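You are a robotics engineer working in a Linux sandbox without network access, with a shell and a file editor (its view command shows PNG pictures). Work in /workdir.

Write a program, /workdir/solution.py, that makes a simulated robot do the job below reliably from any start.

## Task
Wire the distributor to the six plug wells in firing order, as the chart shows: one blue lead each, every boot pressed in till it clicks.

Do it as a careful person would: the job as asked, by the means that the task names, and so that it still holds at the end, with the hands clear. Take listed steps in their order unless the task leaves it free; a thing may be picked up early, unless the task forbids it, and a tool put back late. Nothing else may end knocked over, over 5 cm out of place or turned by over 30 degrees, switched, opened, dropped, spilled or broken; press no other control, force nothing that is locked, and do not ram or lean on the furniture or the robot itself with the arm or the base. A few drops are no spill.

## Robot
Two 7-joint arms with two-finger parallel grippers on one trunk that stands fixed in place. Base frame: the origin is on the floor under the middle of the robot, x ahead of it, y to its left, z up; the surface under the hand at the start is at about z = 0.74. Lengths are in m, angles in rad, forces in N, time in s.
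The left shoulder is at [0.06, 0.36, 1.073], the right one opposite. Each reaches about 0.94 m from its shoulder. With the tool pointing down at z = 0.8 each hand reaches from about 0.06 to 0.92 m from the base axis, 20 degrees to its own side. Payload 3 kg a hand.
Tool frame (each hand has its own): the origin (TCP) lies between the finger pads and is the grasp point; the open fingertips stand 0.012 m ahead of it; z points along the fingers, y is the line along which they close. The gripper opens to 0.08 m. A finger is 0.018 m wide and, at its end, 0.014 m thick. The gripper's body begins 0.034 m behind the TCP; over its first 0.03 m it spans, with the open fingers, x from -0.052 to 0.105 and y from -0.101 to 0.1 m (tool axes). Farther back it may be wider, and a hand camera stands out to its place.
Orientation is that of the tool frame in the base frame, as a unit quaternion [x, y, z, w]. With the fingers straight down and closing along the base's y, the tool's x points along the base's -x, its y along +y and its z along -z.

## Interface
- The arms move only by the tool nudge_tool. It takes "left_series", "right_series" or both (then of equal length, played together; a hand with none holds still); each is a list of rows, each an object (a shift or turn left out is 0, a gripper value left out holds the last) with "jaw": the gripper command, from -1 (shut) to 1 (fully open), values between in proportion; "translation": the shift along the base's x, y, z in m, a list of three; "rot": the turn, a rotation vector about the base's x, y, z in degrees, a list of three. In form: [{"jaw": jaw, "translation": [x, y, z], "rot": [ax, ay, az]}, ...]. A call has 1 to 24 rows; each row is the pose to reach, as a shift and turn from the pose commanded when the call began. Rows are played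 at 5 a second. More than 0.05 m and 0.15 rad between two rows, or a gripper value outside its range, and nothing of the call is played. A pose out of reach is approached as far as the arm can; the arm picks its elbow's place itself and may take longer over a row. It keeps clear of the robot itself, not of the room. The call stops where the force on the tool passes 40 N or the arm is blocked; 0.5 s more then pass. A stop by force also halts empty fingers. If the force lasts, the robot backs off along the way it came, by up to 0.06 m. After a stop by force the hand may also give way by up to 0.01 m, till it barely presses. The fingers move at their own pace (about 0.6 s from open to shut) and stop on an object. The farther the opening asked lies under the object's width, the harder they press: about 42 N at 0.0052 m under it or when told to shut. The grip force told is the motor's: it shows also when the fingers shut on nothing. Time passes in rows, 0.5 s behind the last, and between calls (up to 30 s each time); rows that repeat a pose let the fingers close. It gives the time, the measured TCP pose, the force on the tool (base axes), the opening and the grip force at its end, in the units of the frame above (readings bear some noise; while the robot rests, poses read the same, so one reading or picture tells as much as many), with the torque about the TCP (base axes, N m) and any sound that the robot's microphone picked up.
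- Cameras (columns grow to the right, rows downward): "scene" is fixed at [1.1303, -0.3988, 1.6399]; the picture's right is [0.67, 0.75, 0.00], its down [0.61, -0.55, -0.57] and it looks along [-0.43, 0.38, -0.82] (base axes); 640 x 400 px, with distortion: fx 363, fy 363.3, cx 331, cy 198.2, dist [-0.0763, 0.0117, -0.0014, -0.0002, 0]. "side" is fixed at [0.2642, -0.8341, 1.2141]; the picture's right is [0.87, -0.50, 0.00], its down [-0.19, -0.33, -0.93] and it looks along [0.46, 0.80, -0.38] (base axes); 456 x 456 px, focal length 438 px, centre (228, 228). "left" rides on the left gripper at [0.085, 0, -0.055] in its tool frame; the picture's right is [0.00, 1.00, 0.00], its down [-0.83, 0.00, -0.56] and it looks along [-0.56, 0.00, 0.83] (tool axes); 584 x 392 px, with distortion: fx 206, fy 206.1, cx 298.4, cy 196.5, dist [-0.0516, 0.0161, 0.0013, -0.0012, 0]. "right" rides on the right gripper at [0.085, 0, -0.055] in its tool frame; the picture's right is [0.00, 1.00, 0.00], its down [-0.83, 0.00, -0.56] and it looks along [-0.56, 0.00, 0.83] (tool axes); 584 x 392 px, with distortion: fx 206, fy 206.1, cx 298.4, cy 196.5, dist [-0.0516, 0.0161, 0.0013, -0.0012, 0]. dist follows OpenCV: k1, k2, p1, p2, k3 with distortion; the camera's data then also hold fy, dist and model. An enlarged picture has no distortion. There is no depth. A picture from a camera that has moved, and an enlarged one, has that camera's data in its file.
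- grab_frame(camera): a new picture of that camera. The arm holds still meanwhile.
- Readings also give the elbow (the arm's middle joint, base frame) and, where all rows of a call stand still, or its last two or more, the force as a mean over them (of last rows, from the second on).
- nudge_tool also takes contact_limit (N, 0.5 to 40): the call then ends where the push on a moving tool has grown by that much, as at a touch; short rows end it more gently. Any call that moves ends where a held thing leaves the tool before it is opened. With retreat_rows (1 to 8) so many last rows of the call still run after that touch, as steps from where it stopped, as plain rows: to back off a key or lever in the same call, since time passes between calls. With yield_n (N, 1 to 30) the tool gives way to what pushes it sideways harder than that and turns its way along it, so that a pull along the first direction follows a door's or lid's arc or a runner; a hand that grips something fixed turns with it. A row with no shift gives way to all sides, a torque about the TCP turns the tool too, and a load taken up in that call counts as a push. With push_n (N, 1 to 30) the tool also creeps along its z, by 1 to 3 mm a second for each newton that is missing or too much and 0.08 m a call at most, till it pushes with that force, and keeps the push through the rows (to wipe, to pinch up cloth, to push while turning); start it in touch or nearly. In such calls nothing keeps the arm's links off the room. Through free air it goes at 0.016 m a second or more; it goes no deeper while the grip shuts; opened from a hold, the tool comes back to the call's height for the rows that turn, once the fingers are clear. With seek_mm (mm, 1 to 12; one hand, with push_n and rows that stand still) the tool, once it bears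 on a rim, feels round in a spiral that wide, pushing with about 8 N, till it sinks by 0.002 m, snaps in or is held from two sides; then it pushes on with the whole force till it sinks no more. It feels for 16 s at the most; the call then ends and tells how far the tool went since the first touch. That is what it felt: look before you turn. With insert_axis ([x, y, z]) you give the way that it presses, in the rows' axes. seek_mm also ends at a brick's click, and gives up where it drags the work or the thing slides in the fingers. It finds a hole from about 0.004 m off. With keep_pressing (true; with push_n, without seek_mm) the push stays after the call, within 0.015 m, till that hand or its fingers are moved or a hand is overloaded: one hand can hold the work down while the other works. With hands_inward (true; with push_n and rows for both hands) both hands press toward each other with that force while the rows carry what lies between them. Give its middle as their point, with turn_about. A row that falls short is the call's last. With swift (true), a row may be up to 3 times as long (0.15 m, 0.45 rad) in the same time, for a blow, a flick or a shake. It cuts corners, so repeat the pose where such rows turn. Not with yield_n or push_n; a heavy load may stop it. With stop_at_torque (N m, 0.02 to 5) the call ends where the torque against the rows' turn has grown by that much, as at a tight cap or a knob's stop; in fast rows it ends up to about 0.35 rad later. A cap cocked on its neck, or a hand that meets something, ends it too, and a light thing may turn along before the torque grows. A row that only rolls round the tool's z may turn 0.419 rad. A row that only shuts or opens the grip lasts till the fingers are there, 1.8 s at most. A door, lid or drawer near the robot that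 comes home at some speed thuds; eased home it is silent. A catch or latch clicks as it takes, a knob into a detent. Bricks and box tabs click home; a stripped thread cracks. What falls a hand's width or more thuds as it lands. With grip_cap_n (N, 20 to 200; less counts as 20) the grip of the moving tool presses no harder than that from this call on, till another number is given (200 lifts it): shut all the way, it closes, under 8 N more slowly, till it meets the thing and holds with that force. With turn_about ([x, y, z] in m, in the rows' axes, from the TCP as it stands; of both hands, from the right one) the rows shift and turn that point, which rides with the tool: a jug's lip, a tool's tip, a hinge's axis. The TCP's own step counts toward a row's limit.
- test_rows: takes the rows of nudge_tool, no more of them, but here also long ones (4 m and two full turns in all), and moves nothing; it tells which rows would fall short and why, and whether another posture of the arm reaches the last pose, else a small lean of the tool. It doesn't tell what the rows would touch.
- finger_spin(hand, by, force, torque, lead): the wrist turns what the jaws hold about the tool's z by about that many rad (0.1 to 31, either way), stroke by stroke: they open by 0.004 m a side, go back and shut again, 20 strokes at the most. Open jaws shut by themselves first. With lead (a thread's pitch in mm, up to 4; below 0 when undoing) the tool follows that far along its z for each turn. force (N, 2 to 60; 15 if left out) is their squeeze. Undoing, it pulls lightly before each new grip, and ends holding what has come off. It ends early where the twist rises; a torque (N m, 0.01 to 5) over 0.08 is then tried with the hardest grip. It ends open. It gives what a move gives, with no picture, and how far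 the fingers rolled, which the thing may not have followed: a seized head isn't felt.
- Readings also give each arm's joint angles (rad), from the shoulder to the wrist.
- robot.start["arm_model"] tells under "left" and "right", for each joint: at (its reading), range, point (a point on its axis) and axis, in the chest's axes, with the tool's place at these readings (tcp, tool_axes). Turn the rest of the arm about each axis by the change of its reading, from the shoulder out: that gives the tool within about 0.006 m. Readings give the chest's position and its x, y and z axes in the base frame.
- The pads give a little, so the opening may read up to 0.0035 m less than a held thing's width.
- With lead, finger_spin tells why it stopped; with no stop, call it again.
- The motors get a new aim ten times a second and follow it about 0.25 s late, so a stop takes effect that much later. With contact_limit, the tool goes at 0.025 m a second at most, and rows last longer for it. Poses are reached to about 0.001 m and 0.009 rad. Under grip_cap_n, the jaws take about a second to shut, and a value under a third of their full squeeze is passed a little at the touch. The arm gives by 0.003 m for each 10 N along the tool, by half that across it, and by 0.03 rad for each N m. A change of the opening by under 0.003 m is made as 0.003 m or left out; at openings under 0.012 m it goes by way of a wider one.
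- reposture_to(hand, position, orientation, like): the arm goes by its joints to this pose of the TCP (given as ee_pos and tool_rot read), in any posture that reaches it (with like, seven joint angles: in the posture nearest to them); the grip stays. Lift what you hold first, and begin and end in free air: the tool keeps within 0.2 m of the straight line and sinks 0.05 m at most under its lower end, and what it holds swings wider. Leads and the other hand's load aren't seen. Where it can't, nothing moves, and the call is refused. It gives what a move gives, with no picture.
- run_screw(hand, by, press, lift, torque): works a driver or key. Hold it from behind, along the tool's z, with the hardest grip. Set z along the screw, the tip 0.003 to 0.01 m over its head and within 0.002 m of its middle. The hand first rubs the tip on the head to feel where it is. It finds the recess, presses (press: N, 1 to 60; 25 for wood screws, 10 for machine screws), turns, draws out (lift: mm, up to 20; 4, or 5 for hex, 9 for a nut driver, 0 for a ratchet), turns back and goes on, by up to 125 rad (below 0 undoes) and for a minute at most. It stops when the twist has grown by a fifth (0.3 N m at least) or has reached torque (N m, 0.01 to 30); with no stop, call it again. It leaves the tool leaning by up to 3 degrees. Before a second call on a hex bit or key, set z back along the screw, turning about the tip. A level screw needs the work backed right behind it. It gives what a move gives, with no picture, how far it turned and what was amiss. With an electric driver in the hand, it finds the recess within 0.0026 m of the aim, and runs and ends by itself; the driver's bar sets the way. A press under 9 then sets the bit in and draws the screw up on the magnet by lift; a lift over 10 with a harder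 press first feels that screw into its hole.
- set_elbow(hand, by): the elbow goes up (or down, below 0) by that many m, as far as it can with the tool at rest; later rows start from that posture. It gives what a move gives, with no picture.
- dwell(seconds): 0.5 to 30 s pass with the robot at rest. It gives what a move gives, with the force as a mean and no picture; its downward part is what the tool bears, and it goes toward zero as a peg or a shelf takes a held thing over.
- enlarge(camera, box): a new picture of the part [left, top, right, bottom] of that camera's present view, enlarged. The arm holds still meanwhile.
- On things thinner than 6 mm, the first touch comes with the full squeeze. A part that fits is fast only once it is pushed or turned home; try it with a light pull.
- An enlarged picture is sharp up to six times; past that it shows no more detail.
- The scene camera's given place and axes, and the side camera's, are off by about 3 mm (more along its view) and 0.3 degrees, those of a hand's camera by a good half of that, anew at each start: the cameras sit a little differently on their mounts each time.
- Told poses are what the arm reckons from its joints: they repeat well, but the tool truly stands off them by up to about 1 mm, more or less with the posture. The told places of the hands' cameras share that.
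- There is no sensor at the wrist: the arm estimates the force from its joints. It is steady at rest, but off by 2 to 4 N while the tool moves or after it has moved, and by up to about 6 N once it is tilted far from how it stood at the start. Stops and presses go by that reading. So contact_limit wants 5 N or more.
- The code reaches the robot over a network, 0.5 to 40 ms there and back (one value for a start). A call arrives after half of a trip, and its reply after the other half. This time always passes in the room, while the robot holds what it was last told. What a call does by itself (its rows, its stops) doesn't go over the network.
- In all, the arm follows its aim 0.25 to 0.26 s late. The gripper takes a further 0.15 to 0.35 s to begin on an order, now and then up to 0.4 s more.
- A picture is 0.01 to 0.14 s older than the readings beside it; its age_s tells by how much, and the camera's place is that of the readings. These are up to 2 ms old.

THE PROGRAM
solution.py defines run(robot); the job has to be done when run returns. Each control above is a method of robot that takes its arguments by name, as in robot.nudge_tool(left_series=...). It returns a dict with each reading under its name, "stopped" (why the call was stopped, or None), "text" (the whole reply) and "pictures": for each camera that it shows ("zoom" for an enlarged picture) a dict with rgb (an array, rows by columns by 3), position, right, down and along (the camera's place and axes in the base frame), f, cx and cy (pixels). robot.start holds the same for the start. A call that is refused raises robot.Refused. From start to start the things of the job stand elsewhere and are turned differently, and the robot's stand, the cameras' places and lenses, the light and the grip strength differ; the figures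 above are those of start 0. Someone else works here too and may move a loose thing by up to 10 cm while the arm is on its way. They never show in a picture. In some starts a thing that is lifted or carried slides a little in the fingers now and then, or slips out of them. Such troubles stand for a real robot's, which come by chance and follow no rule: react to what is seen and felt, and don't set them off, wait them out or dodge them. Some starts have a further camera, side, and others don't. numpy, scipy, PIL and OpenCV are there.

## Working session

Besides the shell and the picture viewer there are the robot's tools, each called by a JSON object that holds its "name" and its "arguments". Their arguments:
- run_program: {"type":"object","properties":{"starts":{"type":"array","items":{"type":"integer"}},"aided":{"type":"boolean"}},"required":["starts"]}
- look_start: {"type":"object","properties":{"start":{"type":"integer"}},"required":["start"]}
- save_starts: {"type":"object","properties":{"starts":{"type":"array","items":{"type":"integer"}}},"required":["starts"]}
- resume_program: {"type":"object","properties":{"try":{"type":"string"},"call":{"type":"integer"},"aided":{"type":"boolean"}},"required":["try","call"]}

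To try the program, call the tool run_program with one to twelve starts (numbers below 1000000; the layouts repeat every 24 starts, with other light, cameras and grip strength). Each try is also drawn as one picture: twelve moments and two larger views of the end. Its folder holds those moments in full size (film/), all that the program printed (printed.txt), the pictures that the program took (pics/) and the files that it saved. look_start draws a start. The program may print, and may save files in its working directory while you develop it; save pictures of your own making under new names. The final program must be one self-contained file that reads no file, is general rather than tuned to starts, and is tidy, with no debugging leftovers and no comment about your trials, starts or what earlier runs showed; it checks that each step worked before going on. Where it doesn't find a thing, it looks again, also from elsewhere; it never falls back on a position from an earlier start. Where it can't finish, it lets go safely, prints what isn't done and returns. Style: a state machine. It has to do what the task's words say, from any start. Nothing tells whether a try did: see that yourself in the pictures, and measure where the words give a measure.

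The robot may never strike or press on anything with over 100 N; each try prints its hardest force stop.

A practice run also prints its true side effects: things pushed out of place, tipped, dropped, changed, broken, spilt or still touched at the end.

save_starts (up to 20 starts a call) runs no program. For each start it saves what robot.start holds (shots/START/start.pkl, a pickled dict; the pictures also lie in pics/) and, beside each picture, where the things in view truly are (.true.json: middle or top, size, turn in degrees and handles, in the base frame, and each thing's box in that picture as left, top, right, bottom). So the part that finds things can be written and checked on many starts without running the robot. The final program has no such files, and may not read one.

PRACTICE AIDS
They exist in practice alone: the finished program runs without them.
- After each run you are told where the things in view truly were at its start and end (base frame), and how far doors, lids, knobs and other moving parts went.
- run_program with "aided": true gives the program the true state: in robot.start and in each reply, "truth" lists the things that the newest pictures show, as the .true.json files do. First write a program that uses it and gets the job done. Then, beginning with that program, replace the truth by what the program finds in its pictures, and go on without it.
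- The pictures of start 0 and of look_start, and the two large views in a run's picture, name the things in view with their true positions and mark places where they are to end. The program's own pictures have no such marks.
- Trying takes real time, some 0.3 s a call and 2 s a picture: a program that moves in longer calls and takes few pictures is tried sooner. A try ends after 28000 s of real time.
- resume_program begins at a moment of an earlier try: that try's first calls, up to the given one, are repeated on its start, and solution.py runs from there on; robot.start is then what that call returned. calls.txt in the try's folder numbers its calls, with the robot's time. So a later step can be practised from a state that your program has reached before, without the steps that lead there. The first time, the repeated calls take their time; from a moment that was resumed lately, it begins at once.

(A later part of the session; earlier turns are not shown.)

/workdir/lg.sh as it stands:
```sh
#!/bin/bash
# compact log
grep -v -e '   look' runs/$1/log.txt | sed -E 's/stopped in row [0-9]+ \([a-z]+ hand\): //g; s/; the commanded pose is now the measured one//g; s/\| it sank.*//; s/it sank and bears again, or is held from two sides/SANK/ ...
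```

{"name": "run_program", "arguments": {"starts": [26,27,29,30,32,33,34,36,37,39,41,45]}}

```text
start 26: the program ran to its end; ended at 455 s after 291 calls; force stops 0; side effects: none; picture: runs/017_start26/film.png
truly, at the start (base frame, m): ignition lead middle [0.694, -0.263, 0.746]; lead boot middle [0.544, -0.242, 0.75], turned -97.0 degrees; lead boot middle [0.844, -0.274, 0.75], turned -97.0 degrees; ignition lead middle [0.752, -0.291, 0.745]; lead boot middle [0.608, -0.334, 0.749], turned -71.0 degrees; lead boot middle [0.892, -0.236, 0.749], turned -71.0 degrees; ignition lead middle [0.751, -0.442, 0.745]; lead boot middle [0.6, -0.448, 0.749], turned -85.0 degrees; lead boot middle [0.9, -0.424, 0.749], turned -85.0 degrees; ignition lead middle [0.709, 0.152, 0.745]; lead boot middle [0.56, 0.13, 0.749], turned -84.0 degrees; lead boot middle [0.859, 0.162, 0.749], turned -84.0 degrees; ignition lead middle [0.681, 0.256, 0.745]; lead boot middle [0.547, 0.187, 0.749], turned -65.0 degrees; lead boot middle [0.819, 0.313, 0.755], turned -65.0 degrees; ignition lead middle [0.791, 0.315, 0.745]
truly, at the end (base frame, m): ignition lead middle [0.767, -0.151, 0.929]; lead boot middle [0.79, -0.189, 0.842], turned 28.0 degrees; lead boot middle [0.73, -0.116, 0.854], turned 25.0 degrees; ignition lead middle [0.688, -0.119, 0.924]; lead boot middle [0.67, -0.189, 0.842], turned 0.0 degrees; lead boot middle [0.69, -0.048, 0.854], turned 42.0 degrees; ignition lead middle [0.765, -0.118, 0.922]; lead boot middle [0.731, -0.188, 0.842], turned -5.0 degrees; lead boot middle [0.77, -0.048, 0.854], turned 55.0 degrees; ignition lead middle [0.753, -0.025, 0.919]; lead boot middle [0.79, 0.048, 0.842], turned -178.0 degrees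; lead boot middle [0.691, -0.092, 0.854], turned 124.0 degrees; ignition lead middle [0.761, -0.02, 0.919]; lead boot middle [0.73, 0.048, 0.842], turned -175.0 degrees; lead boot middle [0.769, -0.093, 0.854], turned 120.0 degrees; ignition lead middle [0.708, 0.015, 0.929]
All six leads are plugged in.
plugged 12 states 38 real 929

start 27: the program ran to its end; ended at 1292 s after 666 calls; force stops 0; side effects: none; picture: runs/017_start27/film.png
truly, at the start (base frame, m): ignition lead middle [0.596, -0.238, 0.745]; lead boot middle [0.446, -0.257, 0.749], turned -80.0 degrees; lead boot middle [0.743, -0.207, 0.749], turned -80.0 degrees; ignition lead middle [0.627, -0.32, 0.745]; lead boot middle [0.477, -0.311, 0.749], turned -91.0 degrees; lead boot middle [0.778, -0.316, 0.749], turned -91.0 degrees; ignition lead middle [0.679, -0.378, 0.745]; lead boot middle [0.529, -0.359, 0.749], turned -95.0 degrees; lead boot middle [0.829, -0.384, 0.749], turned -95.0 degrees; ignition lead middle [0.585, 0.215, 0.745]; lead boot middle [0.435, 0.209, 0.749], turned -90.0 degrees; lead boot middle [0.736, 0.209, 0.749], turned -90.0 degrees; ignition lead middle [0.654, 0.247, 0.745]; lead boot middle [0.503, 0.256, 0.749], turned -96.0 degrees; lead boot middle [0.803, 0.225, 0.749], turned -96.0 degrees; ignition lead middle [0.618, 0.348, 0.745]
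truly, at the end (base frame, m): ignition lead middle [0.588, -0.069, 0.924]; lead boot middle [0.57, -0.139, 0.842], turned 0.0 degrees; lead boot middle [0.59, 0.002, 0.854], turned 48.0 degrees; ignition lead middle [0.651, -0.068, 0.924]; lead boot middle [0.63, -0.139, 0.842], turned -5.0 degrees; lead boot middle [0.671, 0.004, 0.854], turned -66.0 degrees; ignition lead middle [0.67, -0.1, 0.928]; lead boot middle [0.69, -0.139, 0.842], turned 0.0 degrees; lead boot middle [0.63, -0.066, 0.854], turned 55.0 degrees; ignition lead middle [0.659, 0.011, 0.889]; lead boot middle [0.63, 0.097, 0.842], turned 180.0 degrees; lead boot middle [0.67, -0.044, 0.854], turned 117.0 degrees; ignition lead middle [0.642, 0.021, 0.915]; lead boot middle [0.69, 0.098, 0.842], turned 136.0 degrees; lead boot middle [0.59, -0.043, 0.854], turned 126.0 degrees; ignition lead middle [0.604, 0.067, 0.929]
Setback in plug_tower: no click
Setback in plug_tower: no click
Setback in plug_tower: the right hand's grip will not do
Setback in plug_well: no click
Setback in plug_well: no click
Setback in plug_well: no click
Setback in plug_well: the grip will not do
Setback in plug_well: no click
Setback in plug_well: no click
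Setback in plug_well: no click
Setback in plug_well: the grip will not do
Setback in plug_well: no click
Setback in plug_well: no click
Setback in plug_well: no click
Setback in plug_well: the grip will not do
Setback in plug_well: no click
Setback in plug_well: no click
Setback in plug_well: the arm fell short
Setback in plug_well: the grip will not do
Setback in pick: stopped in row 7 (right hand): the held thing left the tool; the commanded pose is now the measured one
Setback in inspect: a socket is empty
Setback in plug_tower: no click
All six leads are plugged in.
plugged 12 states 106 real 2580

start 29: the program ran to its end; ended at 447 s after 285 calls; force stops 0; side effects: none; picture: runs/017_start29/film.png
truly, at the start (base frame, m): ignition lead middle [0.574, -0.271, 0.745]; lead boot middle [0.425, -0.249, 0.749], turned -96.0 degrees; lead boot middle [0.725, -0.281, 0.749], turned -96.0 degrees; ignition lead middle [0.575, -0.362, 0.745]; lead boot middle [0.425, -0.354, 0.749], turned -91.0 degrees; lead boot middle [0.726, -0.357, 0.749], turned -91.0 degrees; ignition lead middle [0.599, -0.437, 0.745]; lead boot middle [0.451, -0.41, 0.749], turned -98.0 degrees; lead boot middle [0.749, -0.451, 0.749], turned -98.0 degrees; ignition lead middle [0.603, 0.146, 0.745]; lead boot middle [0.453, 0.137, 0.749], turned -89.0 degrees; lead boot middle [0.754, 0.142, 0.749], turned -89.0 degrees; ignition lead middle [0.655, 0.208, 0.745]; lead boot middle [0.505, 0.191, 0.749], turned -86.0 degrees; lead boot middle [0.805, 0.212, 0.749], turned -86.0 degrees; ignition lead middle [0.612, 0.268, 0.745]
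truly, at the end (base frame, m): ignition lead middle [0.588, -0.118, 0.924]; lead boot middle [0.57, -0.189, 0.842], turned -1.0 degrees; lead boot middle [0.59, -0.047, 0.854], turned 54.0 degrees; ignition lead middle [0.664, -0.118, 0.922]; lead boot middle [0.631, -0.188, 0.842], turned -4.0 degrees; lead boot middle [0.67, -0.047, 0.854], turned 54.0 degrees; ignition lead middle [0.667, -0.149, 0.929]; lead boot middle [0.69, -0.189, 0.842], turned 0.0 degrees; lead boot middle [0.63, -0.116, 0.854], turned 54.0 degrees; ignition lead middle [0.605, 0.016, 0.929]; lead boot middle [0.57, 0.049, 0.842], turned -180.0 degrees; lead boot middle [0.63, -0.024, 0.854], turned 126.0 degrees; ignition lead middle [0.652, -0.024, 0.919]; lead boot middle [0.69, 0.048, 0.842], turned -175.0 degrees; lead boot middle [0.591, -0.092, 0.854], turned 120.0 degrees; ignition lead middle [0.661, -0.021, 0.919]
All six leads are plugged in.
plugged 12 states 38 real 932

start 30: the program ran to its end; ended at 1298 s after 895 calls; force stops 4, the hardest at 58 N; side effects: none; picture: runs/017_start30/film.png
truly, at the start (base frame, m): ignition lead middle [0.683, -0.132, 0.747]; lead boot middle [0.532, -0.127, 0.749], turned -89.0 degrees; lead boot middle [0.832, -0.115, 0.749], turned -85.0 degrees; ignition lead middle [0.752, -0.145, 0.745]; lead boot middle [0.604, -0.115, 0.749], turned -97.0 degrees; lead boot middle [0.901, -0.172, 0.749], turned -105.0 degrees; ignition lead middle [0.757, -0.302, 0.745]; lead boot middle [0.608, -0.285, 0.749], turned -94.0 degrees; lead boot middle [0.908, -0.307, 0.749], turned -94.0 degrees; ignition lead middle [0.698, 0.271, 0.745]; lead boot middle [0.549, 0.249, 0.749], turned -82.0 degrees; lead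 boot middle [0.848, 0.273, 0.749], turned -88.0 degrees; ignition lead middle [0.685, 0.34, 0.745]; lead boot middle [0.534, 0.338, 0.749], turned -92.0 degrees; lead boot middle [0.835, 0.33, 0.749], turned -92.0 degrees; ignition lead middle [0.757, 0.449, 0.745]
truly, at the end (base frame, m): ignition lead middle [0.766, 0.002, 0.928]; lead boot middle [0.79, -0.038, 0.842], turned -30.0 degrees; lead boot middle [0.73, 0.034, 0.854], turned 84.0 degrees; ignition lead middle [0.688, 0.032, 0.924]; lead boot middle [0.67, -0.039, 0.842], turned 0.0 degrees; lead boot middle [0.69, 0.102, 0.854], turned 53.0 degrees; ignition lead middle [0.75, 0.122, 0.918]; lead boot middle [0.69, 0.058, 0.854], turned -53.0 degrees; lead boot middle [0.79, 0.198, 0.842], turned -61.0 degrees; ignition lead middle [0.75, -0.234, 0.745]; lead boot middle [0.901, -0.231, 0.75], turned 88.0 degrees; lead boot middle [0.599, -0.229, 0.75], turned 91.0 degrees; ignition lead middle [0.763, 0.12, 0.921]; lead boot middle [0.73, 0.197, 0.843], turned -180.0 degrees; lead boot middle [0.769, 0.058, 0.856], turned 134.0 degrees; ignition lead middle [0.705, 0.165, 0.929]
 (right hand): the force on the tool passed its limit at 52 N (the readings are from after the stop); the commanded pose is now the measured one
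Setback in plug_tower: stopped in row 3 (right hand): the force on the tool passed its limit at 48 N (the readings are from after the stop); the commanded pose is now the measured one
Setback in plug_tower: stopped in row 3 (right hand): the force on the tool passed its limit at 44 N (the readings are from after the stop); the commanded pose is now the measured one
Setback in pick: stopped in row 6 (left hand): the force on the tool changed by as much as was asked; the commanded pose now lies on the row's line, as far along as the tool got
Setback in pick: stopped in row 12 (left hand): the force on the tool passed its limit at 58 N (the readings are from after the stop); the commanded pose is now the measured one
Setback in inspect: a socket is empty
Setback in pick: stopped in row 6 (left hand): the force on the tool changed by as much as was asked; the commanded pose now lies on the row's line, as far along as the tool got
Setback in pick: stopped in row 6 (left hand): the force on the tool changed by as much as was asked; the commanded pose now lies on the row's line, as far along as the tool got
Setback in plug_tower: the left hand's grip will not do
Setback in plug_tower: the left hand's grip will not do
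Setback in plug_tower: the left hand's grip will not do
Setback in plug_tower: the left hand's grip will not do
Setback in plug_tower: the left hand's grip will not do
Setback in plug_tower: the left hand's grip will not do
Setback in plug_tower: the left hand's grip will not do
Setback in plug_tower: the left hand's grip will not do
Setback in plug_tower: the left hand's grip will not do
Setback in plug_tower: the left hand's grip will not do
Setback in plug_tower: the left hand's grip will not do
Setback in plug_tower: the left hand's grip will not do
Setback in plug_tower: the left hand's grip will not do
Setback in plug_tower: the left hand's grip will not do
Setback in plug_tower: the left hand's grip will not do
Setback in plug_tower: the left hand's grip will not do
Setback in plug_tower: the left hand's grip will not do
Setback in plug_tower: the left hand's grip will not do
Setback in plug_tower: the left hand's grip will not do
Setback in plug_tower: the left hand's grip will not do
Setback in plug_tower: the left hand's grip will not do
Not plugged: tower 2, well 2
plugged 10 states 148 real 2398

start 32: the program ran to its end; ended at 454 s after 287 calls; force stops 0; side effects: none; picture: runs/017_start32/film.png
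truly, at the start (base frame, m): ignition lead middle [0.573, -0.165, 0.745]; lead boot middle [0.427, -0.129, 0.749], turned -101.0 degrees; lead boot middle [0.722, -0.189, 0.749], turned -101.0 degrees; ignition lead middle [0.604, -0.253, 0.745]; lead boot middle [0.454, -0.251, 0.749], turned -88.0 degrees; lead boot middle [0.754, -0.243, 0.749], turned -88.0 degrees; ignition lead middle [0.607, -0.345, 0.745]; lead boot middle [0.46, -0.378, 0.749], turned -75.0 degrees; lead boot middle [0.751, -0.299, 0.749], turned -75.0 degrees; ignition lead middle [0.577, 0.248, 0.745]; lead boot middle [0.427, 0.262, 0.749], turned -98.0 degrees; lead boot middle [0.726, 0.222, 0.749], turned -98.0 degrees; ignition lead middle [0.613, 0.31, 0.745]; lead boot middle [0.463, 0.308, 0.749], turned -92.0 degrees; lead boot middle [0.764, 0.299, 0.749], turned -92.0 degrees; ignition lead middle [0.672, 0.36, 0.745]
truly, at the end (base frame, m): ignition lead middle [0.588, -0.019, 0.924]; lead boot middle [0.57, -0.089, 0.842], turned 0.0 degrees; lead boot middle [0.59, 0.052, 0.854], turned 49.0 degrees; ignition lead middle [0.664, -0.018, 0.922]; lead boot middle [0.631, -0.088, 0.842], turned -3.0 degrees; lead boot middle [0.67, 0.053, 0.854], turned 53.0 degrees; ignition lead middle [0.667, -0.049, 0.929]; lead boot middle [0.69, -0.088, 0.842], turned 1.0 degrees; lead boot middle [0.63, -0.016, 0.854], turned 50.0 degrees; ignition lead middle [0.651, 0.076, 0.919]; lead boot middle [0.69, 0.148, 0.842], turned 180.0 degrees; lead boot middle [0.591, 0.008, 0.854], turned 127.0 degrees; ignition lead middle [0.661, 0.079, 0.919]; lead boot middle [0.63, 0.149, 0.842], turned -179.0 degrees; lead boot middle [0.669, 0.007, 0.854], turned 123.0 degrees; ignition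 lead middle [0.605, 0.116, 0.929]
All six leads are plugged in.
plugged 12 states 38 real 930

start 33: the program ran to its end; ended at 542 s after 356 calls; force stops 4, the hardest at 55 N; side effects: none; picture: runs/017_start33/film.png
truly, at the start (base frame, m): ignition lead middle [0.523, -0.221, 0.745]; lead boot middle [0.373, -0.232, 0.749], turned -83.0 degrees; lead boot middle [0.671, -0.196, 0.749], turned -83.0 degrees; ignition lead middle [0.581, -0.301, 0.745]; lead boot middle [0.432, -0.324, 0.749], turned -79.0 degrees; lead boot middle [0.728, -0.265, 0.749], turned -79.0 degrees; ignition lead middle [0.512, -0.364, 0.745]; lead boot middle [0.366, -0.329, 0.749], turned -101.0 degrees; lead boot middle [0.661, -0.387, 0.749], turned -101.0 degrees; ignition lead middle [0.468, 0.172, 0.745]; lead boot middle [0.327, 0.118, 0.749], turned -72.0 degrees; lead boot middle [0.613, 0.213, 0.749], turned -72.0 degrees; ignition lead middle [0.577, 0.298, 0.745]; lead boot middle [0.428, 0.28, 0.749], turned -85.0 degrees; lead boot middle [0.728, 0.304, 0.749], turned -85.0 degrees; ignition lead middle [0.473, 0.336, 0.745]
truly, at the end (base frame, m): ignition lead middle [0.488, -0.069, 0.924]; lead boot middle [0.47, -0.139, 0.842], turned -1.0 degrees; lead boot middle [0.49, 0.002, 0.854], turned 50.0 degrees; ignition lead middle [0.567, -0.099, 0.929]; lead boot middle [0.59, -0.139, 0.842], turned 0.0 degrees; lead boot middle [0.53, -0.066, 0.854], turned 54.0 degrees; ignition lead middle [0.566, -0.045, 0.896]; lead boot middle [0.532, -0.134, 0.849], turned -17.0 degrees; lead boot middle [0.56, 0.047, 0.813], turned 9.0 degrees; ignition lead middle [0.553, 0.025, 0.919]; lead boot middle [0.59, 0.098, 0.842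], turned -179.0 degrees; lead boot middle [0.491, -0.042, 0.854], turned 121.0 degrees; ignition lead middle [0.564, 0.03, 0.918]; lead boot middle [0.53, 0.099, 0.842], turned 180.0 degrees; lead boot middle [0.57, -0.043, 0.854], turned 133.0 degrees; ignition lead middle [0.504, 0.066, 0.929]
Setback in plug_tower: no click
Setback in plug_tower: stopped in row 6 (right hand): the force on the tool passed its limit at 45 N (the readings are from after the stop); the commanded pose is now the measured one
Setback in plug_tower: stopped in row 3 (right hand): the force on the tool passed its limit at 55 N (the readings are from after the stop); the commanded pose is now the measured one
Setback in plug_tower: stopped in row 3 (right hand): the force on the tool passed its limit at 51 N (the readings are from after the stop); the commanded pose is now the measured one
Setback in plug_tower: no click
Setback in inspect: a socket is empty
Not plugged: tower 2, well 2
plugged 10 states 51 real 1083

start 34: the program ran to its end; ended at 77 s after 86 calls; force stops 0; side effects: none; picture: runs/017_start34/film.png
truly, at the start (base frame, m): ignition lead middle [0.551, -0.229, 0.745]; lead boot middle [0.401, -0.21, 0.749], turned -94.0 degrees; lead boot middle [0.702, -0.237, 0.749], turned -96.0 degrees; ignition lead middle [0.6, -0.298, 0.745]; lead boot middle [0.45, -0.294, 0.749], turned -89.0 degrees; lead boot middle [0.751, -0.288, 0.749], turned -89.0 degrees; ignition lead middle [0.683, -0.374, 0.745]; lead boot middle [0.532, -0.373, 0.749], turned -88.0 degrees; lead boot middle [0.833, -0.363, 0.749], turned -88.0 degrees; ignition lead middle [0.722, 0.213, 0.745]; lead boot middle [0.578, 0.17, 0.749], turned -76.0 degrees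; lead boot middle [0.87, 0.245, 0.749], turned -76.0 degrees; ignition lead middle [0.652, 0.265, 0.745]; lead boot middle [0.501, 0.262, 0.749], turned -91.0 degrees; lead boot middle [0.802, 0.257, 0.749], turned -91.0 degrees; ignition lead middle [0.631, 0.368, 0.745]
truly, at the end (base frame, m): ignition lead middle [0.551, -0.229, 0.745]; lead boot middle [0.401, -0.21, 0.749], turned -94.0 degrees; lead boot middle [0.702, -0.237, 0.749], turned -96.0 degrees; ignition lead middle [0.598, -0.296, 0.745]; lead boot middle [0.447, -0.293, 0.75], turned -89.0 degrees; lead boot middle [0.748, -0.288, 0.749], turned -90.0 degrees; ignition lead middle [0.683, -0.374, 0.745]; lead boot middle [0.532, -0.373, 0.749], turned -88.0 degrees; lead boot middle [0.833, -0.363, 0.749], turned -88.0 degrees; ignition lead middle [0.722, 0.213, 0.745]; lead boot middle [0.578, 0.17, 0.749], turned -76.0 degrees; lead boot middle [0.87, 0.245, 0.749], turned -76.0 degrees; ignition lead middle [0.652, 0.265, 0.745]; lead boot middle [0.501, 0.262, 0.749], turned -91.0 degrees; lead boot middle [0.802, 0.257, 0.749], turned -91.0 degrees; ignition lead middle [0.631, 0.368, 0.745]
Setback in pick: stopped in row 5 (right hand): the held thing left the tool; the commanded pose is now the measured one
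Setback in recover: 1.0025 is not a number from -1 to 1
Setback in recover: 1.0025 is not a number from -1 to 1
Setback in recover: 1.0025 is not a number from -1 to 1
Setback in recover: 1.0025 is not a number from -1 to 1
Setback in recover: 1.0025 is not a number from -1 to 1
Setback in recover: 1.0025 is not a number from -1 to 1
Setback in recover: 1.0025 is not a number from -1 to 1
Setback in recover: 1.0025 is not a number from -1 to 1
Setback in recover: 1.0025 is not a number from -1 to 1
Setback in recover: 1.0025 is not a number from -1 to 1
Setback in recover: 1.0025 is not a number from -1 to 1
Setback in recover: 1.0025 is not a number from -1 to 1
Setback in recover: 1.0025 is not a number from -1 to 1
Setback in recover: 1.0025 is not a number from -1 to 1
Setback in recover: 1.0025 is not a number from -1 to 1
Setback in recover: 1.0025 is not a number from -1 to 1
Setback in recover: 1.0025 is not a number from -1 to 1
Setback in recover: 1.0025 is not a number from -1 to 1
Setback in recover: 1.0025 is not a number from -1 to 1
Setback in recover: 1.0025 is not a number from -1 to 1
Setback in recover: 1.0025 is not a number from -1 to 1
Setback in recover: 1.0025 is not a number from -1 to 1
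Setback in recover: 1.0025 is not a number from -1 to 1
Setback in recover: 1.0025 is not a number from -1 to 1
Setback in recover: 1.0025 is not a number from -1 to 1
Setback in recover: 1.0025 is not a number from -1 to 1
Setback in recover: 1.0025 is not a number from -1 to 1
Setback in recover: 1.0025 is not a number from -1 to 1
Setback in recover: 1.0025 is not a number from -1 to 1
Not plugged: tower 1, well 1, tower 2, well 2, tower 3, well 3, tower 4, well 4, tower 5, well 5, tower 6, well 6
plugged 0 states 33 real 96

start 36: the program ran to its end; ended at 442 s after 285 calls; force stops 0; side effects: none; picture: runs/017_start36/film.png
truly, at the start (base frame, m): ignition lead middle [0.576, -0.281, 0.745]; lead boot middle [0.427, -0.257, 0.749], turned -97.0 degrees; lead boot middle [0.726, -0.292, 0.749], turned -97.0 degrees; ignition lead middle [0.634, -0.359, 0.745]; lead boot middle [0.483, -0.348, 0.749], turned -92.0 degrees; lead boot middle [0.784, -0.356, 0.749], turned -92.0 degrees; ignition lead middle [0.644, -0.422, 0.745]; lead boot middle [0.495, -0.398, 0.749], turned -97.0 degrees; lead boot middle [0.794, -0.433, 0.749], turned -97.0 degrees; ignition lead middle [0.578, 0.13, 0.745]; lead boot middle [0.429, 0.112, 0.749], turned -86.0 degrees; lead boot middle [0.729, 0.136, 0.749], turned -86.0 degrees; ignition lead middle [0.706, 0.236, 0.745]; lead boot middle [0.556, 0.222, 0.749], turned -87.0 degrees; lead boot middle [0.856, 0.239, 0.749], turned -87.0 degrees; ignition lead middle [0.695, 0.314, 0.745]
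truly, at the end (base frame, m): ignition lead middle [0.664, -0.119, 0.922]; lead boot middle [0.631, -0.188, 0.842], turned -3.0 degrees; lead boot middle [0.67, -0.048, 0.854], turned 50.0 degrees; ignition lead middle [0.588, -0.119, 0.924]; lead boot middle [0.57, -0.189, 0.842], turned 0.0 degrees; lead boot middle [0.59, -0.048, 0.854], turned 54.0 degrees; ignition lead middle [0.667, -0.15, 0.929]; lead boot middle [0.69, -0.189, 0.842], turned 0.0 degrees; lead boot middle [0.63, -0.116, 0.854], turned 55.0 degrees; ignition lead middle [0.651, -0.024, 0.919]; lead boot middle [0.69, 0.048, 0.842], turned 180.0 degrees; lead boot middle [0.591, -0.092, 0.854], turned 127.0 degrees; ignition lead middle [0.605, 0.016, 0.929]; lead boot middle [0.57, 0.049, 0.842], turned -179.0 degrees; lead boot middle [0.629, -0.024, 0.854], turned 122.0 degrees; ignition lead middle [0.661, -0.021, 0.919]
All six leads are plugged in.
plugged 12 states 38 real 930

start 37: the program ran to its end; ended at 448 s after 286 calls; force stops 0; side effects: none; picture: runs/017_start37/film.png
truly, at the start (base frame, m): ignition lead middle [0.675, -0.195, 0.745]; lead boot middle [0.524, -0.208, 0.749], turned -83.0 degrees; lead boot middle [0.823, -0.17, 0.749], turned -83.0 degrees; ignition lead middle [0.694, -0.248, 0.745]; lead boot middle [0.543, -0.255, 0.749], turned -85.0 degrees; lead boot middle [0.843, -0.227, 0.749], turned -85.0 degrees; ignition lead middle [0.731, -0.312, 0.745]; lead boot middle [0.581, -0.304, 0.749], turned -90.0 degrees; lead boot middle [0.882, -0.306, 0.749], turned -90.0 degrees; ignition lead middle [0.67, 0.246, 0.745]; lead boot middle [0.52, 0.256, 0.749], turned -96.0 degrees; lead boot middle [0.819, 0.223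, 0.749], turned -96.0 degrees; ignition lead middle [0.636, 0.326, 0.745]; lead boot middle [0.485, 0.329, 0.749], turned -93.0 degrees; lead boot middle [0.786, 0.31, 0.749], turned -93.0 degrees; ignition lead middle [0.703, 0.35, 0.745]
truly, at the end (base frame, m): ignition lead middle [0.638, -0.019, 0.924]; lead boot middle [0.62, -0.089, 0.842], turned -4.0 degrees; lead boot middle [0.64, 0.052, 0.854], turned 54.0 degrees; ignition lead middle [0.718, -0.049, 0.929]; lead boot middle [0.74, -0.089, 0.842], turned 2.0 degrees; lead boot middle [0.68, -0.016, 0.854], turned 53.0 degrees; ignition lead middle [0.714, -0.019, 0.922]; lead boot middle [0.681, -0.088, 0.842], turned -4.0 degrees; lead boot middle [0.72, 0.052, 0.854], turned 51.0 degrees; ignition lead middle [0.701, 0.076, 0.919]; lead boot middle [0.74, 0.148, 0.842], turned 179.0 degrees; lead boot middle [0.641, 0.008, 0.854], turned 127.0 degrees; ignition lead middle [0.712, 0.079, 0.919]; lead boot middle [0.68, 0.149, 0.842], turned 179.0 degrees; lead boot middle [0.719, 0.007, 0.854], turned 125.0 degrees; ignition lead middle [0.655, 0.116, 0.929]
All six leads are plugged in.
plugged 12 states 38 real 929

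start 39: the program ran to its end; ended at 443 s after 285 calls; force stops 0; side effects: none; picture: runs/017_start39/film.png
truly, at the start (base frame, m): ignition lead middle [0.631, -0.285, 0.745]; lead boot middle [0.481, -0.286, 0.749], turned -87.0 degrees; lead boot middle [0.781, -0.271, 0.749], turned -87.0 degrees; ignition lead middle [0.524, -0.246, 0.745]; lead boot middle [0.379, -0.205, 0.749], turned -103.0 degrees; lead boot middle [0.672, -0.274, 0.749], turned -103.0 degrees; ignition lead middle [0.582, -0.371, 0.745]; lead boot middle [0.432, -0.359, 0.749], turned -92.0 degrees; lead boot middle [0.732, -0.37, 0.749], turned -92.0 degrees; ignition lead middle [0.526, 0.181, 0.745]; lead boot middle [0.376, 0.175, 0.749], turned -90.0 degrees; lead boot middle [0.677, 0.175, 0.749], turned -90.0 degrees; ignition lead middle [0.539, 0.286, 0.745]; lead boot middle [0.389, 0.28, 0.749], turned -90.0 degrees; lead boot middle [0.69, 0.28, 0.749], turned -90.0 degrees; ignition lead middle [0.631, 0.351, 0.745]
truly, at the end (base frame, m): ignition lead middle [0.537, -0.068, 0.924]; lead boot middle [0.52, -0.139, 0.842], turned -4.0 degrees; lead boot middle [0.54, 0.002, 0.854], turned 58.0 degrees; ignition lead middle [0.617, -0.099, 0.929]; lead boot middle [0.64, -0.139, 0.842], turned 0.0 degrees; lead boot middle [0.58, -0.066, 0.854], turned 55.0 degrees; ignition lead middle [0.614, -0.068, 0.922]; lead boot middle [0.581, -0.138, 0.842], turned -4.0 degrees; lead boot middle [0.62, 0.003, 0.854], turned 54.0 degrees; ignition lead middle [0.601, 0.027, 0.92]; lead boot middle [0.64, 0.098, 0.842], turned 179.0 degrees; lead boot middle [0.541, -0.042, 0.854], turned 124.0 degrees; ignition lead middle [0.611, 0.028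, 0.92]; lead boot middle [0.58, 0.099, 0.842], turned -180.0 degrees; lead boot middle [0.619, -0.043, 0.854], turned 134.0 degrees; ignition lead middle [0.556, 0.066, 0.929]
All six leads are plugged in.
plugged 12 states 38 real 898

start 41: the program ran to its end; ended at 462 s after 297 calls; force stops 0; side effects: none; picture: runs/017_start41/film.png
truly, at the start (base frame, m): ignition lead middle [0.568, -0.33, 0.75]; lead boot middle [0.484, -0.454, 0.749], turned 147.0 degrees; lead boot middle [0.678, -0.23, 0.749], turned 131.0 degrees; ignition lead middle [0.62, -0.318, 0.745]; lead boot middle [0.469, -0.315, 0.749], turned -90.0 degrees; lead boot middle [0.77, -0.307, 0.749], turned -88.0 degrees; ignition lead middle [0.54, -0.383, 0.745]; lead boot middle [0.393, -0.419, 0.749], turned -74.0 degrees; lead boot middle [0.682, -0.335, 0.749], turned -74.0 degrees; ignition lead middle [0.51, 0.208, 0.745]; lead boot middle [0.359, 0.194, 0.749], turned -89.0 degrees; lead boot middle [0.66, 0.215, 0.749], turned -84.0 degrees; ignition lead middle [0.485, 0.256, 0.745]; lead boot middle [0.335, 0.244, 0.749], turned -88.0 degrees; lead boot middle [0.636, 0.257, 0.749], turned -88.0 degrees; ignition lead middle [0.485, 0.365, 0.745]
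truly, at the end (base frame, m): ignition lead middle [0.48, -0.068, 0.923]; lead boot middle [0.47, -0.138, 0.842], turned -86.0 degrees; lead boot middle [0.49, 0.002, 0.854], turned 147.0 degrees; ignition lead middle [0.563, -0.069, 0.922]; lead boot middle [0.53, -0.138, 0.842], turned -6.0 degrees; lead boot middle [0.57, 0.002, 0.854], turned 55.0 degrees; ignition lead middle [0.569, -0.096, 0.928]; lead boot middle [0.59, -0.139, 0.842], turned -1.0 degrees; lead boot middle [0.53, -0.065, 0.854], turned 53.0 degrees; ignition lead middle [0.551, 0.026, 0.92]; lead boot middle [0.59, 0.098, 0.842], turned 179.0 degrees; lead boot middle [0.491, -0.042, 0.854], turned 126.0 degrees; ignition lead middle [0.561, 0.028, 0.919]; lead boot middle [0.53, 0.099, 0.842], turned 180.0 degrees; lead boot middle [0.569, -0.043, 0.854], turned 123.0 degrees; ignition lead middle [0.506, 0.066, 0.929]
Setback in pick: stopped in row 4 (right hand): the force on the tool changed by as much as was asked; the commanded pose now lies on the row's line, as far along as the tool got
All six leads are plugged in.
plugged 12 states 41 real 930

start 45: the program ran to its end; ended at 496 s after 311 calls; force stops 0; side effects: none; picture: runs/017_start45/film.png
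truly, at the start (base frame, m): ignition lead middle [0.624, -0.192, 0.745]; lead boot middle [0.479, -0.236, 0.749], turned -68.0 degrees; lead boot middle [0.769, -0.15, 0.749], turned -79.0 degrees; ignition lead middle [0.588, -0.192, 0.747]; lead boot middle [0.454, -0.122, 0.751], turned -25.0 degrees; lead boot middle [0.723, -0.26, 0.751], turned 150.0 degrees; ignition lead middle [0.596, -0.337, 0.745]; lead boot middle [0.454, -0.285, 0.749], turned -108.0 degrees; lead boot middle [0.741, -0.377, 0.749], turned -108.0 degrees; ignition lead middle [0.642, 0.252, 0.745]; lead boot middle [0.492, 0.243, 0.749], turned -89.0 degrees; lead boot middle [0.793, 0.248, 0.749], turned -89.0 degrees; ignition lead middle [0.59, 0.327, 0.745]; lead boot middle [0.44, 0.32, 0.749], turned -90.0 degrees; lead boot middle [0.741, 0.321, 0.749], turned -90.0 degrees; ignition lead middle [0.68, 0.373, 0.745]
truly, at the end (base frame, m): ignition lead middle [0.668, -0.049, 0.929]; lead boot middle [0.69, -0.089, 0.842], turned 0.0 degrees; lead boot middle [0.63, -0.016, 0.854], turned 52.0 degrees; ignition lead middle [0.588, -0.018, 0.924]; lead boot middle [0.57, -0.088, 0.842], turned 0.0 degrees; lead boot middle [0.59, 0.052, 0.854], turned 53.0 degrees; ignition lead middle [0.663, -0.018, 0.923]; lead boot middle [0.631, -0.088, 0.842], turned -3.0 degrees; lead boot middle [0.67, 0.052, 0.854], turned 52.0 degrees; ignition lead middle [0.651, 0.076, 0.92]; lead boot middle [0.69, 0.148, 0.842], turned 179.0 degrees; lead boot middle [0.591, 0.008, 0.854], turned 126.0 degrees; ignition lead middle [0.661, 0.078, 0.92]; lead boot middle [0.63, 0.149, 0.842], turned -180.0 degrees; lead boot middle [0.669, 0.007, 0.854], turned 126.0 degrees; ignition lead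 middle [0.605, 0.116, 0.929]
All six leads are plugged in.
plugged 12 states 42 real 973
```

```bash
cd /workdir; ./lg.sh 017_start34 260 | head -16; echo; ./lg.sh 017_start33 250 | sed -n '/plug_tower lead 5/,/plug_well lead 5/p' | grep -v -e '   grip' | head -50
```

```text
== find_tester lead None call 0 t 0
   tester [ 0.6309 -0.0208  0.7413] 0.11 150.08 {'left': ([ 0.001 , -0.0001,  0.0011,  0.0002,  0.0014,  0.007 ]), 'right': ([ 0.0025,  0.0009, -0.0016, -0.0015, -0.0044, -0.0004])} chart [ 0.8542 -0.3023  0.8098  0.1203]
== find_lead lead 2 call 17 t 25
   boot [ 0.4498 -0.2963  0.7475] [-1.   -0.02  0.01] 0.82
   boot [ 0.4008 -0.2126  0.7476] [-1.    0.06  0.07] 0.77
   boot [ 0.5327 -0.376   0.7474] [-1.   -0.04  0.02] 0.77
   boot [ 0.7021 -0.2389  0.747 ] [ 0.99 -0.12  0.05] 0.57
   boot [ 0.7517 -0.2902  0.7467] [1.   0.   0.01] 0.51
== pick lead 2 call 22 t 28
   plan right [ 0.4498 -0.2963  0.749 ] [-1.   -0.02  0.  ] 0.82 tcp [ 0.4563 -0.2962  0.757 ] z [-0.67 -0.01 -0.74] x [-0.74 -0.02  0.67] 0.036
   lying [ 0.4509 -0.2954  0.7491] [-1.   -0.02  0.  ] 0.90 moved [0.001  0.0009 0.0001]
   grip 27 right 0 -> 0.0177 37.9 F [-1.7, 0.2, 3.6]
   ! 28 ['r'] the held thing left the tool the held thing left the tool
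   SETBACK 28 the held thing left the tool {'left': (([0.5044, 0.3089, 1.0577]), 0.0801, [-2.7, 0.0, -0.2]), 'right': (([ 0.4573, -0.2956,  0.8556]), 0.0, [-1.8, 0.3, 1.9])}
== recover lead 2 call 28 t 39
   SETBACK 30 1.0025 is not a number from -1 to 1 {'left': (([0.5042, 0.3091, 1.0578]), 0.0801, [-3.1, 0.1, 0.1]), 'right': (([ 0.4574, -0.2956,  0.8557]), 0.0, [-0.6, 0.5, 2.3])}

== plug_tower lead 5 call 81 t 128
   held 2 gain 0.52 [0.0009 0.0009 0.0086] [0.67 0.02 0.74] 0.85 lean 47.8 tip moved [ 0.0014  0.0013 -0.0007]
   held 2 gain 0.36 [0.0014 0.0001 0.0079] [0.77 0.   0.64] 0.91 lean 39.7 tip moved [ 0.0026  0.0002 -0.0031]
   held 1 gain 0.09 [0.0017 0.0013 0.0075] [0.62 0.02 0.78] 0.82 lean 51.6 tip moved [-0.0004  0.0003 -0.0001]
   ! 91 ['r'] SANK went: [-0.0001, 0.0023, -0.0085] 
   pressed 91 False bearing -169 tip-socket [-0.0007 -0.0007 -0.0083] F [-1.2, -0.2, 3.1] q [-1.623, -0.689, 2.246, 2.386, -0.047, -0.264, 0.71]
   ! 92 ['r'] SANK went: [-0.002, 0.0004, 0.0001] 
   pressed 92 False bearing -168 tip-socket [-0.0019 -0.0008 -0.0081] F [0.0, -0.1, 1.7] q [-1.587, -0.716, 2.218, 2.393, -0.035, -0.274, 0.709]
   SETBACK 93 no click {'left': (([0.5494, 0.1421, 0.968 ]), 0.0177, [-2.6, 0.6, -1.6]), 'right': (([ 0.5618, -0.0412,  0.891 ]), 0.0177, [0.6, -1.8, 1.0])}
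== recover lead 5 call 93 t 148
== plug_tower lead 5 call 94 t 149
   ! 95 ['l', 'r'] the force on the tool passed its limit at 45 N (the readings are from after the stop) the force on the tool passed its limit at 45 N (the readings are from after the stop)
   SETBACK 95 the force on the tool passed its limit at 45 N (the readings are from after the stop) {'left': (([0.5488, 0.1423, 0.9989]), 0.0177, [-3.1, 0.3, 0.0]), 'right': (([ 0.5514, -0.0433,  0.97  ]), 0.0177, [-3.4, -1.4, -20.6])}
== recover lead 5 call 95 t 151
== plug_tower lead 5 call 96 t 152
   ! 97 ['l', 'r'] the force on the tool passed its limit at 55 N (the readings are from after the stop) the force on the tool passed its limit at 55 N (the readings are from after the stop)
   SETBACK 97 the force on the tool passed its limit at 55 N (the readings are from after the stop) {'left': (([0.5494, 0.1415, 0.9985]), 0.0177, [-2.4, 0.0, -0.7]), 'right': (([ 0.5508, -0.0441,  0.9722]), 0.0177, [-2.9, 0.4, -21.8])}
== recover lead 5 call 97 t 153
== plug_tower lead 5 call 98 t 154
   ! 99 ['l', 'r'] the force on the tool passed its limit at 51 N (the readings are from after the stop) the force on the tool passed its limit at 51 N (the readings are from after the stop)
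   SETBACK 99 the force on the tool passed its limit at 51 N (the readings are from after the stop) {'left': (([0.5498, 0.1423, 0.9986]), 0.0177, [-2.5, -0.4, -1.5]), 'right': (([ 0.5478, -0.0447,  0.9753]), 0.0177, [-2.4, -0.1, -24.5])}
== recover lead 5 call 99 t 155
== plug_tower lead 5 call 100 t 156
   ! 101 ['l', 'r'] None heard: pop
   held 2 gain 0.15 [0.0001 0.001  0.0092] [0.64 0.01 0.77] 0.85 lean 50.2 tip moved [-0.0016 -0.0001  0.0013]
   held 2 gain 0.00 [0.0012 0.0003 0.0081] [ 0.77 -0.    0.64] 0.92 lean 39.8 tip moved [-0.0002  0.0001  0.0002]
   held 1 gain 0.04 [0.0019 0.0009 0.0075] [0.62 0.02 0.79] 0.71 lean 52.0 tip moved [ 0.0012  0.0003 -0.0013]
   ! 110 ['r'] SANK went: [-0.0004, 0.0004, -0.0103] | heard: snap 
   pressed 110 True bearing -171 tip-socket [ 0.     -0.0003 -0.0127] F [0.1, 0.6, 1.3] q [-1.691, -0.663, 2.297, 2.391, -0.082, -0.298, 0.78]
== plug_well lead 5 call 113 t 174
```

```bash
cd /workdir && ./lg.sh 017_start27 250 | grep -v -e '   grip' -e '   boot' -e lying -e '== rec' -e '== pres' -e '== catch' -e plan | sed -n '/plug_tower lead 5/,$p' | cut -c1-170 | head -64
```

```text
== plug_tower lead 5 call 81 t 125
   held 2 gain 0.23 [0.0004 0.0004 0.0086] [ 0.71 -0.02  0.7 ] 0.85 lean 44.5 tip moved [ 0.0018 -0.0001 -0.0017]
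   held 2 gain 0.12 [0.001  0.0003 0.0119] [0.76 0.   0.65] 0.78 lean 40.4 tip moved [0.002  0.0003 0.0011]
   held 1 gain 0.22 [0.0018 0.0006 0.0086] [ 0.76 -0.03  0.65] 0.86 lean 40.7 tip moved [ 0.0025 -0.0001 -0.0012]
   ! 91 ['r'] SANK went: [-0.0037, 0.0005, -0.009] 
   pressed 91 False bearing 178 tip-socket [-0.0026 -0.0007 -0.0103] F [-0.9, -1.6, -0.9] q [-1.726, -0.972, 2.203, 2.11, -0.021, -0.262, 1.033]
   ! 92 ['r'] SANK went: [-0.0006, 0.0001, 0.0] 
   pressed 92 False bearing 179 tip-socket [-0.0026 -0.0009 -0.0098] F [-1.6, -0.6, 0.7] q [-1.705, -1.0, 2.185, 2.115, -0.003, -0.283, 1.035]
   SETBACK 93 no click {'left': (([0.6506, 0.144 , 0.971 ]), 0.0175, [1.9, -0.9, 0.6]), 'right': (([ 0.6608, -0.0424,  0.8881]), 0.0175, [-0.7, -0.1, -0.9])}
== plug_tower lead 5 call 94 t 152
   ! 95 ['l', 'r'] None heard: pop, thud
   held 2 gain 0.19 [-0.0005  0.0005  0.0084] [0.72 0.   0.7 ] 0.72 lean 44.1 tip moved [-0.0033  0.0007  0.0008]
   held 2 gain -0.01 [0.0007 0.0003 0.0104] [ 0.73 -0.01  0.68] 0.78 lean 43.0 tip moved [-0.0011 -0.0002 -0.0007]
   held 1 gain 0.40 [0.0018 0.0007 0.0085] [ 0.75 -0.03  0.66] 0.89 lean 41.3 tip moved [ 0.0031 -0.0006 -0.0008]
   ! 104 ['r'] SANK went: [-0.003, 0.0001, -0.0102] 
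   pressed 104 False bearing 179 tip-socket [-0.0025 -0.0009 -0.0113] F [0.1, -0.6, -2.3] q [-1.759, -0.937, 2.244, 2.103, 0.019, -0.243, 0.951]
   ! 105 ['r'] SANK went: [-0.0008, 0.0, -0.0008] 
   pressed 105 False bearing 178 tip-socket [-0.0022 -0.0007 -0.012 ] F [0.4, -0.1, 0.7] q [-1.723, -0.981, 2.217, 2.108, 0.059, -0.265, 0.97]
   SETBACK 106 no click {'left': (([0.6501, 0.143 , 0.9691]), 0.0175, [2.4, 0.8, 0.2]), 'right': (([ 0.6618, -0.0429,  0.8859]), 0.0175, [-0.2, 0.1, -0.5])}
== plug_tower lead 5 call 107 t 177
   held 2 gain 0.24 [-0.0003  0.0007  0.0087] [ 0.72 -0.    0.7 ] 0.78 lean 44.2 tip moved [-0.0029  0.0008  0.0011]
   held 2 gain 0.08 [0.0007 0.0001 0.0119] [ 0.76 -0.    0.65] 0.84 lean 40.3 tip moved [ 0.0008 -0.0001  0.0006]
   SETBACK 115 the right hand's grip will not do {'left': (([0.4802, 0.0805, 1.1512]), 0.0175, [-0.3, 0.8, 0.4]), 'right': (([ 0.4547, -0.1555,  1.0821]), 0.0277, [-1.1, 
== plug_tower lead 5 call 129 t 209
   held 2 gain 0.32 [-0.0018  0.0008  0.0088] [0.68 0.   0.74] 0.86 lean 47.4 tip moved [-0.0012  0.0009 -0.0007]
   held 2 gain 0.04 [0.0009 0.0002 0.0112] [ 0.76 -0.    0.64] 0.81 lean 40.2 tip moved [ 0.0002  0.0002 -0.0007]
   held 1 gain 0.26 [-0.0006  0.0009  0.0091] [ 0.67 -0.02  0.74] 0.92 lean 47.6 tip moved [ 0.0011 -0.0003  0.0004]
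   ! 139 ['r'] SANK went: [-0.0003, 0.0005, -0.0114] | heard: snap 
   pressed 139 True bearing 179 tip-socket [-0.0005 -0.0006 -0.0136] F [-0.3, -0.2, -0.6] q [-1.895, -0.806, 2.313, 2.04, -0.482, -0.082, 1.265]
== plug_well lead 5 call 142 t 228
   held 1 gain 0.29 [ 0.001  -0.      0.0095] [0.74 0.01 0.67] 0.82 lean 42.4 tip moved [-0.0006 -0.     -0.001 ]
   held 1 gain 0.00 [ 0.001  -0.      0.0092] [0.76 0.   0.65] 0.88 lean 40.8 tip moved [ 0.0005 -0.0001 -0.0008]
   ! 148 ['l'] SANK went: [-0.0001, 0.0007, -0.0094] | heard: snap 
   pressed 148 True bearing 90 tip-socket [ 0.0001  0.0007 -0.0127] F [3.2, 1.0, 2.1] q [-0.269, 0.646, 0.59, 2.005, 0.953, 0.623, -2.189]
== find_lead lead 3 call 151 t 243
== pick lead 3 call 156 t 245
== plug_tower lead 3 call 172 t 276
   held 2 gain 0.52 [-0.0025  0.0004  0.0121] [0.63 0.04 0.77] 0.91 lean 50.7 tip moved [-0.003   0.0015  0.0036]
   held 2 gain 0.38 [-0.0005 -0.0006  0.012 ] [ 0.77 -0.    0.64] 0.87 lean 40.0 tip moved [ 0.0006 -0.0006  0.0011]
   held 1 gain 0.14 [-0.0027  0.0004  0.0113] [0.66 0.05 0.75] 0.92 lean 49.0 tip moved [ 0.0003  0.0001 -0.0013]
   ! 182 ['l'] SANK went: [0.0, 0.0002, -0.0092] | heard: snap 
   pressed 182 True bearing 180 tip-socket [-0.0002 -0.0001 -0.0125] F [0.4, 2.0, 2.4] q [-1.676, -0.895, 2.353, 1.95, 0.387, 0.028, 0.668]
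== plug_well lead 3 call 185 t 294
   held 1 gain 0.07 [ 0.001  -0.0006  0.011 ] [0.74 0.01 0.67] 0.82 lean 41.9 tip moved [ 0.001   0.0001 -0.0004]
   held 1 gain 0.11 [ 0.0028 -0.0004  0.01  ] [ 0.77 -0.01  0.64] 0.83 lean 39.6 tip moved [ 0.0034  0.     -0.0022]
   ! 191 ['r'] SANK went: [-0.0007, 0.0001, -0.0114] | heard: snap 
   pressed 191 True bearing -89 tip-socket [-0.0004  0.0011 -0.0122] F [0.6, 0.6, 3.4] q [-0.14, 0.71, 0.344, 1.784, 0.969, 0.848, -2.192]
== find_lead lead 4 call 194 t 308
== pick lead 4 call 199 t 311
== plug_tower lead 4 call 215 t 341
   held 2 gain 0.41 [0.0005 0.0008 0.008 ] [ 0.7  -0.01  0.72] 0.78 lean 45.8 tip moved [ 0.0015  0.0006 -0.0019]
   held 2 gain 0.14 [0.0011 0.0001 0.0112] [0.77 0.01 0.63] 0.77 lean 39.4 tip moved [0.0023 0.0004 0.0001]
   held 1 gain 0.05 [0.0002 0.001  0.0084] [ 0.65 -0.    0.76] 0.85 lean 49.2 tip moved [-0.0013  0.0003  0.0013]
   ! 225 ['r'] SANK went: [0.0001, 0.0002, -0.0087] | heard: snap 
   pressed 225 True bearing 180 tip-socket [-0.0001 -0.0003 -0.0135] F [1.0, -0.9, 2.6] q [-1.684, -0.881, 2.281, 2.058, -0.031, -0.082, 1.014]
== plug_well lead 4 call 228 t 359
   held 1 gain 0.34 [ 0.0018 -0.0001  0.0087] [0.78 0.01 0.63] 0.85 lean 38.9 tip moved [ 0.0008 -0.0003 -0.0027]
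   held 1 gain 0.00 [0.001  0.     0.0091] [0.77 0.01 0.64] 0.90 lean 40.1 tip moved [-0.0011  0.0002  0.0008]
   ! 234 ['l'] SANK went: [-0.0006, 0.0024, -0.0124] | heard: snap 
   pressed 234 True bearing 90 tip-socket [-0.0002  0.0027 -0.0129] F [1.2, 0.6, 3.4] q [-0.297, 0.531, 0.616, 2.194, 1.194, 0.63, -2.396]
== find_lead lead 6 call 237 t 376
== pick lead 6 call 242 t 379
== plug_tower lead 6 call 258 t 408
   held 2 gain 0.41 [-0.0001  0.0007  0.0076] [0.7  0.   0.71] 0.88 lean 45.6 tip moved [ 0.0011  0.0008 -0.0024]
```

```bash
cd /workdir && ./lg.sh 017_start30 250 | grep -v -e '   grip' -e '   boot' -e lying -e '== rec' -e '== pres' -e '== catch' -e plan | sed -n '/plug_tower lead 5/,$p' | cut -c1-170 | head -22
```

```text
== plug_tower lead 5 call 81 t 126
   held 2 gain 0.22 [0.0001 0.0003 0.0086] [0.68 0.01 0.74] 0.72 lean 47.5 tip moved [ 0.0006  0.0005 -0.0008]
   held 2 gain 0.44 [-0.0006 -0.001   0.0097] [ 0.77 -0.02  0.63] 0.90 lean 39.3 tip moved [ 0.0007 -0.0014 -0.0015]
   held 1 gain 0.28 [0.0019 0.0009 0.0058] [ 0.74 -0.01  0.67] 0.86 lean 42.4 tip moved [ 0.0033  0.0002 -0.0044]
   ! 91 ['r'] SANK went: [0.0005, 0.0022, -0.0059] 
   pressed 91 False bearing -168 tip-socket [0.     0.0005 0.001 ] F [-1.2, 1.1, 3.5] q [0.766, 0.944, -0.368, 1.424, -0.862, 0.096, 1.264]
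   ! 92 ['r'] SANK went: [-0.0055, 0.001, -0.0072] 
   pressed 92 False bearing -165 tip-socket [-0.0045 -0.0011 -0.0071] F [1.1, 1.2, 2.0] q [0.784, 0.951, -0.386, 1.431, -0.894, 0.094, 1.199]
   SETBACK 93 no click {'left': (([0.75  , 0.2433, 0.967 ]), 0.0178, [1.0, -1.1, -0.8]), 'right': (([0.7612, 0.0576, 0.889 ]), 0.0178, [-0.2, 0.5, 0.2])}
== plug_tower lead 5 call 94 t 150
   ! 95 ['l', 'r'] the force on the tool passed its limit at 52 N (the readings are from after the stop) the force on the tool passed its limit at 52 N (the readings are 
   SETBACK 95 the force on the tool passed its limit at 52 N (the readings are from after the stop) {'left': (([0.7463, 0.2438, 1.0064]), 0.0178, [-2.3, -0.8, 2.2]), 'rig
== plug_tower lead 5 call 96 t 153
   ! 97 ['l', 'r'] the force on the tool passed its limit at 48 N (the readings are from after the stop) the force on the tool passed its limit at 48 N (the readings are 
   SETBACK 97 the force on the tool passed its limit at 48 N (the readings are from after the stop) {'left': (([0.7473, 0.2433, 1.0052]), 0.0178, [-1.0, -1.6, 1.8]), 'rig
== plug_tower lead 5 call 98 t 156
   ! 99 ['l', 'r'] the force on the tool passed its limit at 44 N (the readings are from after the stop) heard: pop | the force on the tool passed its limit at 44 N (the 
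   SETBACK 99 the force on the tool passed its limit at 44 N (the readings are from after the stop) {'left': (([0.747 , 0.2417, 1.002 ]), 0.0178, [-1.3, -2.6, -1.1]), 'ri
== plug_tower lead 5 call 100 t 158
   ! 101 ['l', 'r'] None heard: thud
   held 2 gain 0.22 [-0.0001  0.0005  0.0079] [ 0.69 -0.    0.73] 0.87 lean 46.7 tip moved [-0.0033 -0.0003  0.0034]
   held 2 gain 0.03 [-0.0005 -0.001   0.0095] [ 0.77 -0.01  0.64] 0.91 lean 39.6 tip moved [-0.      0.0001 -0.0002]
```

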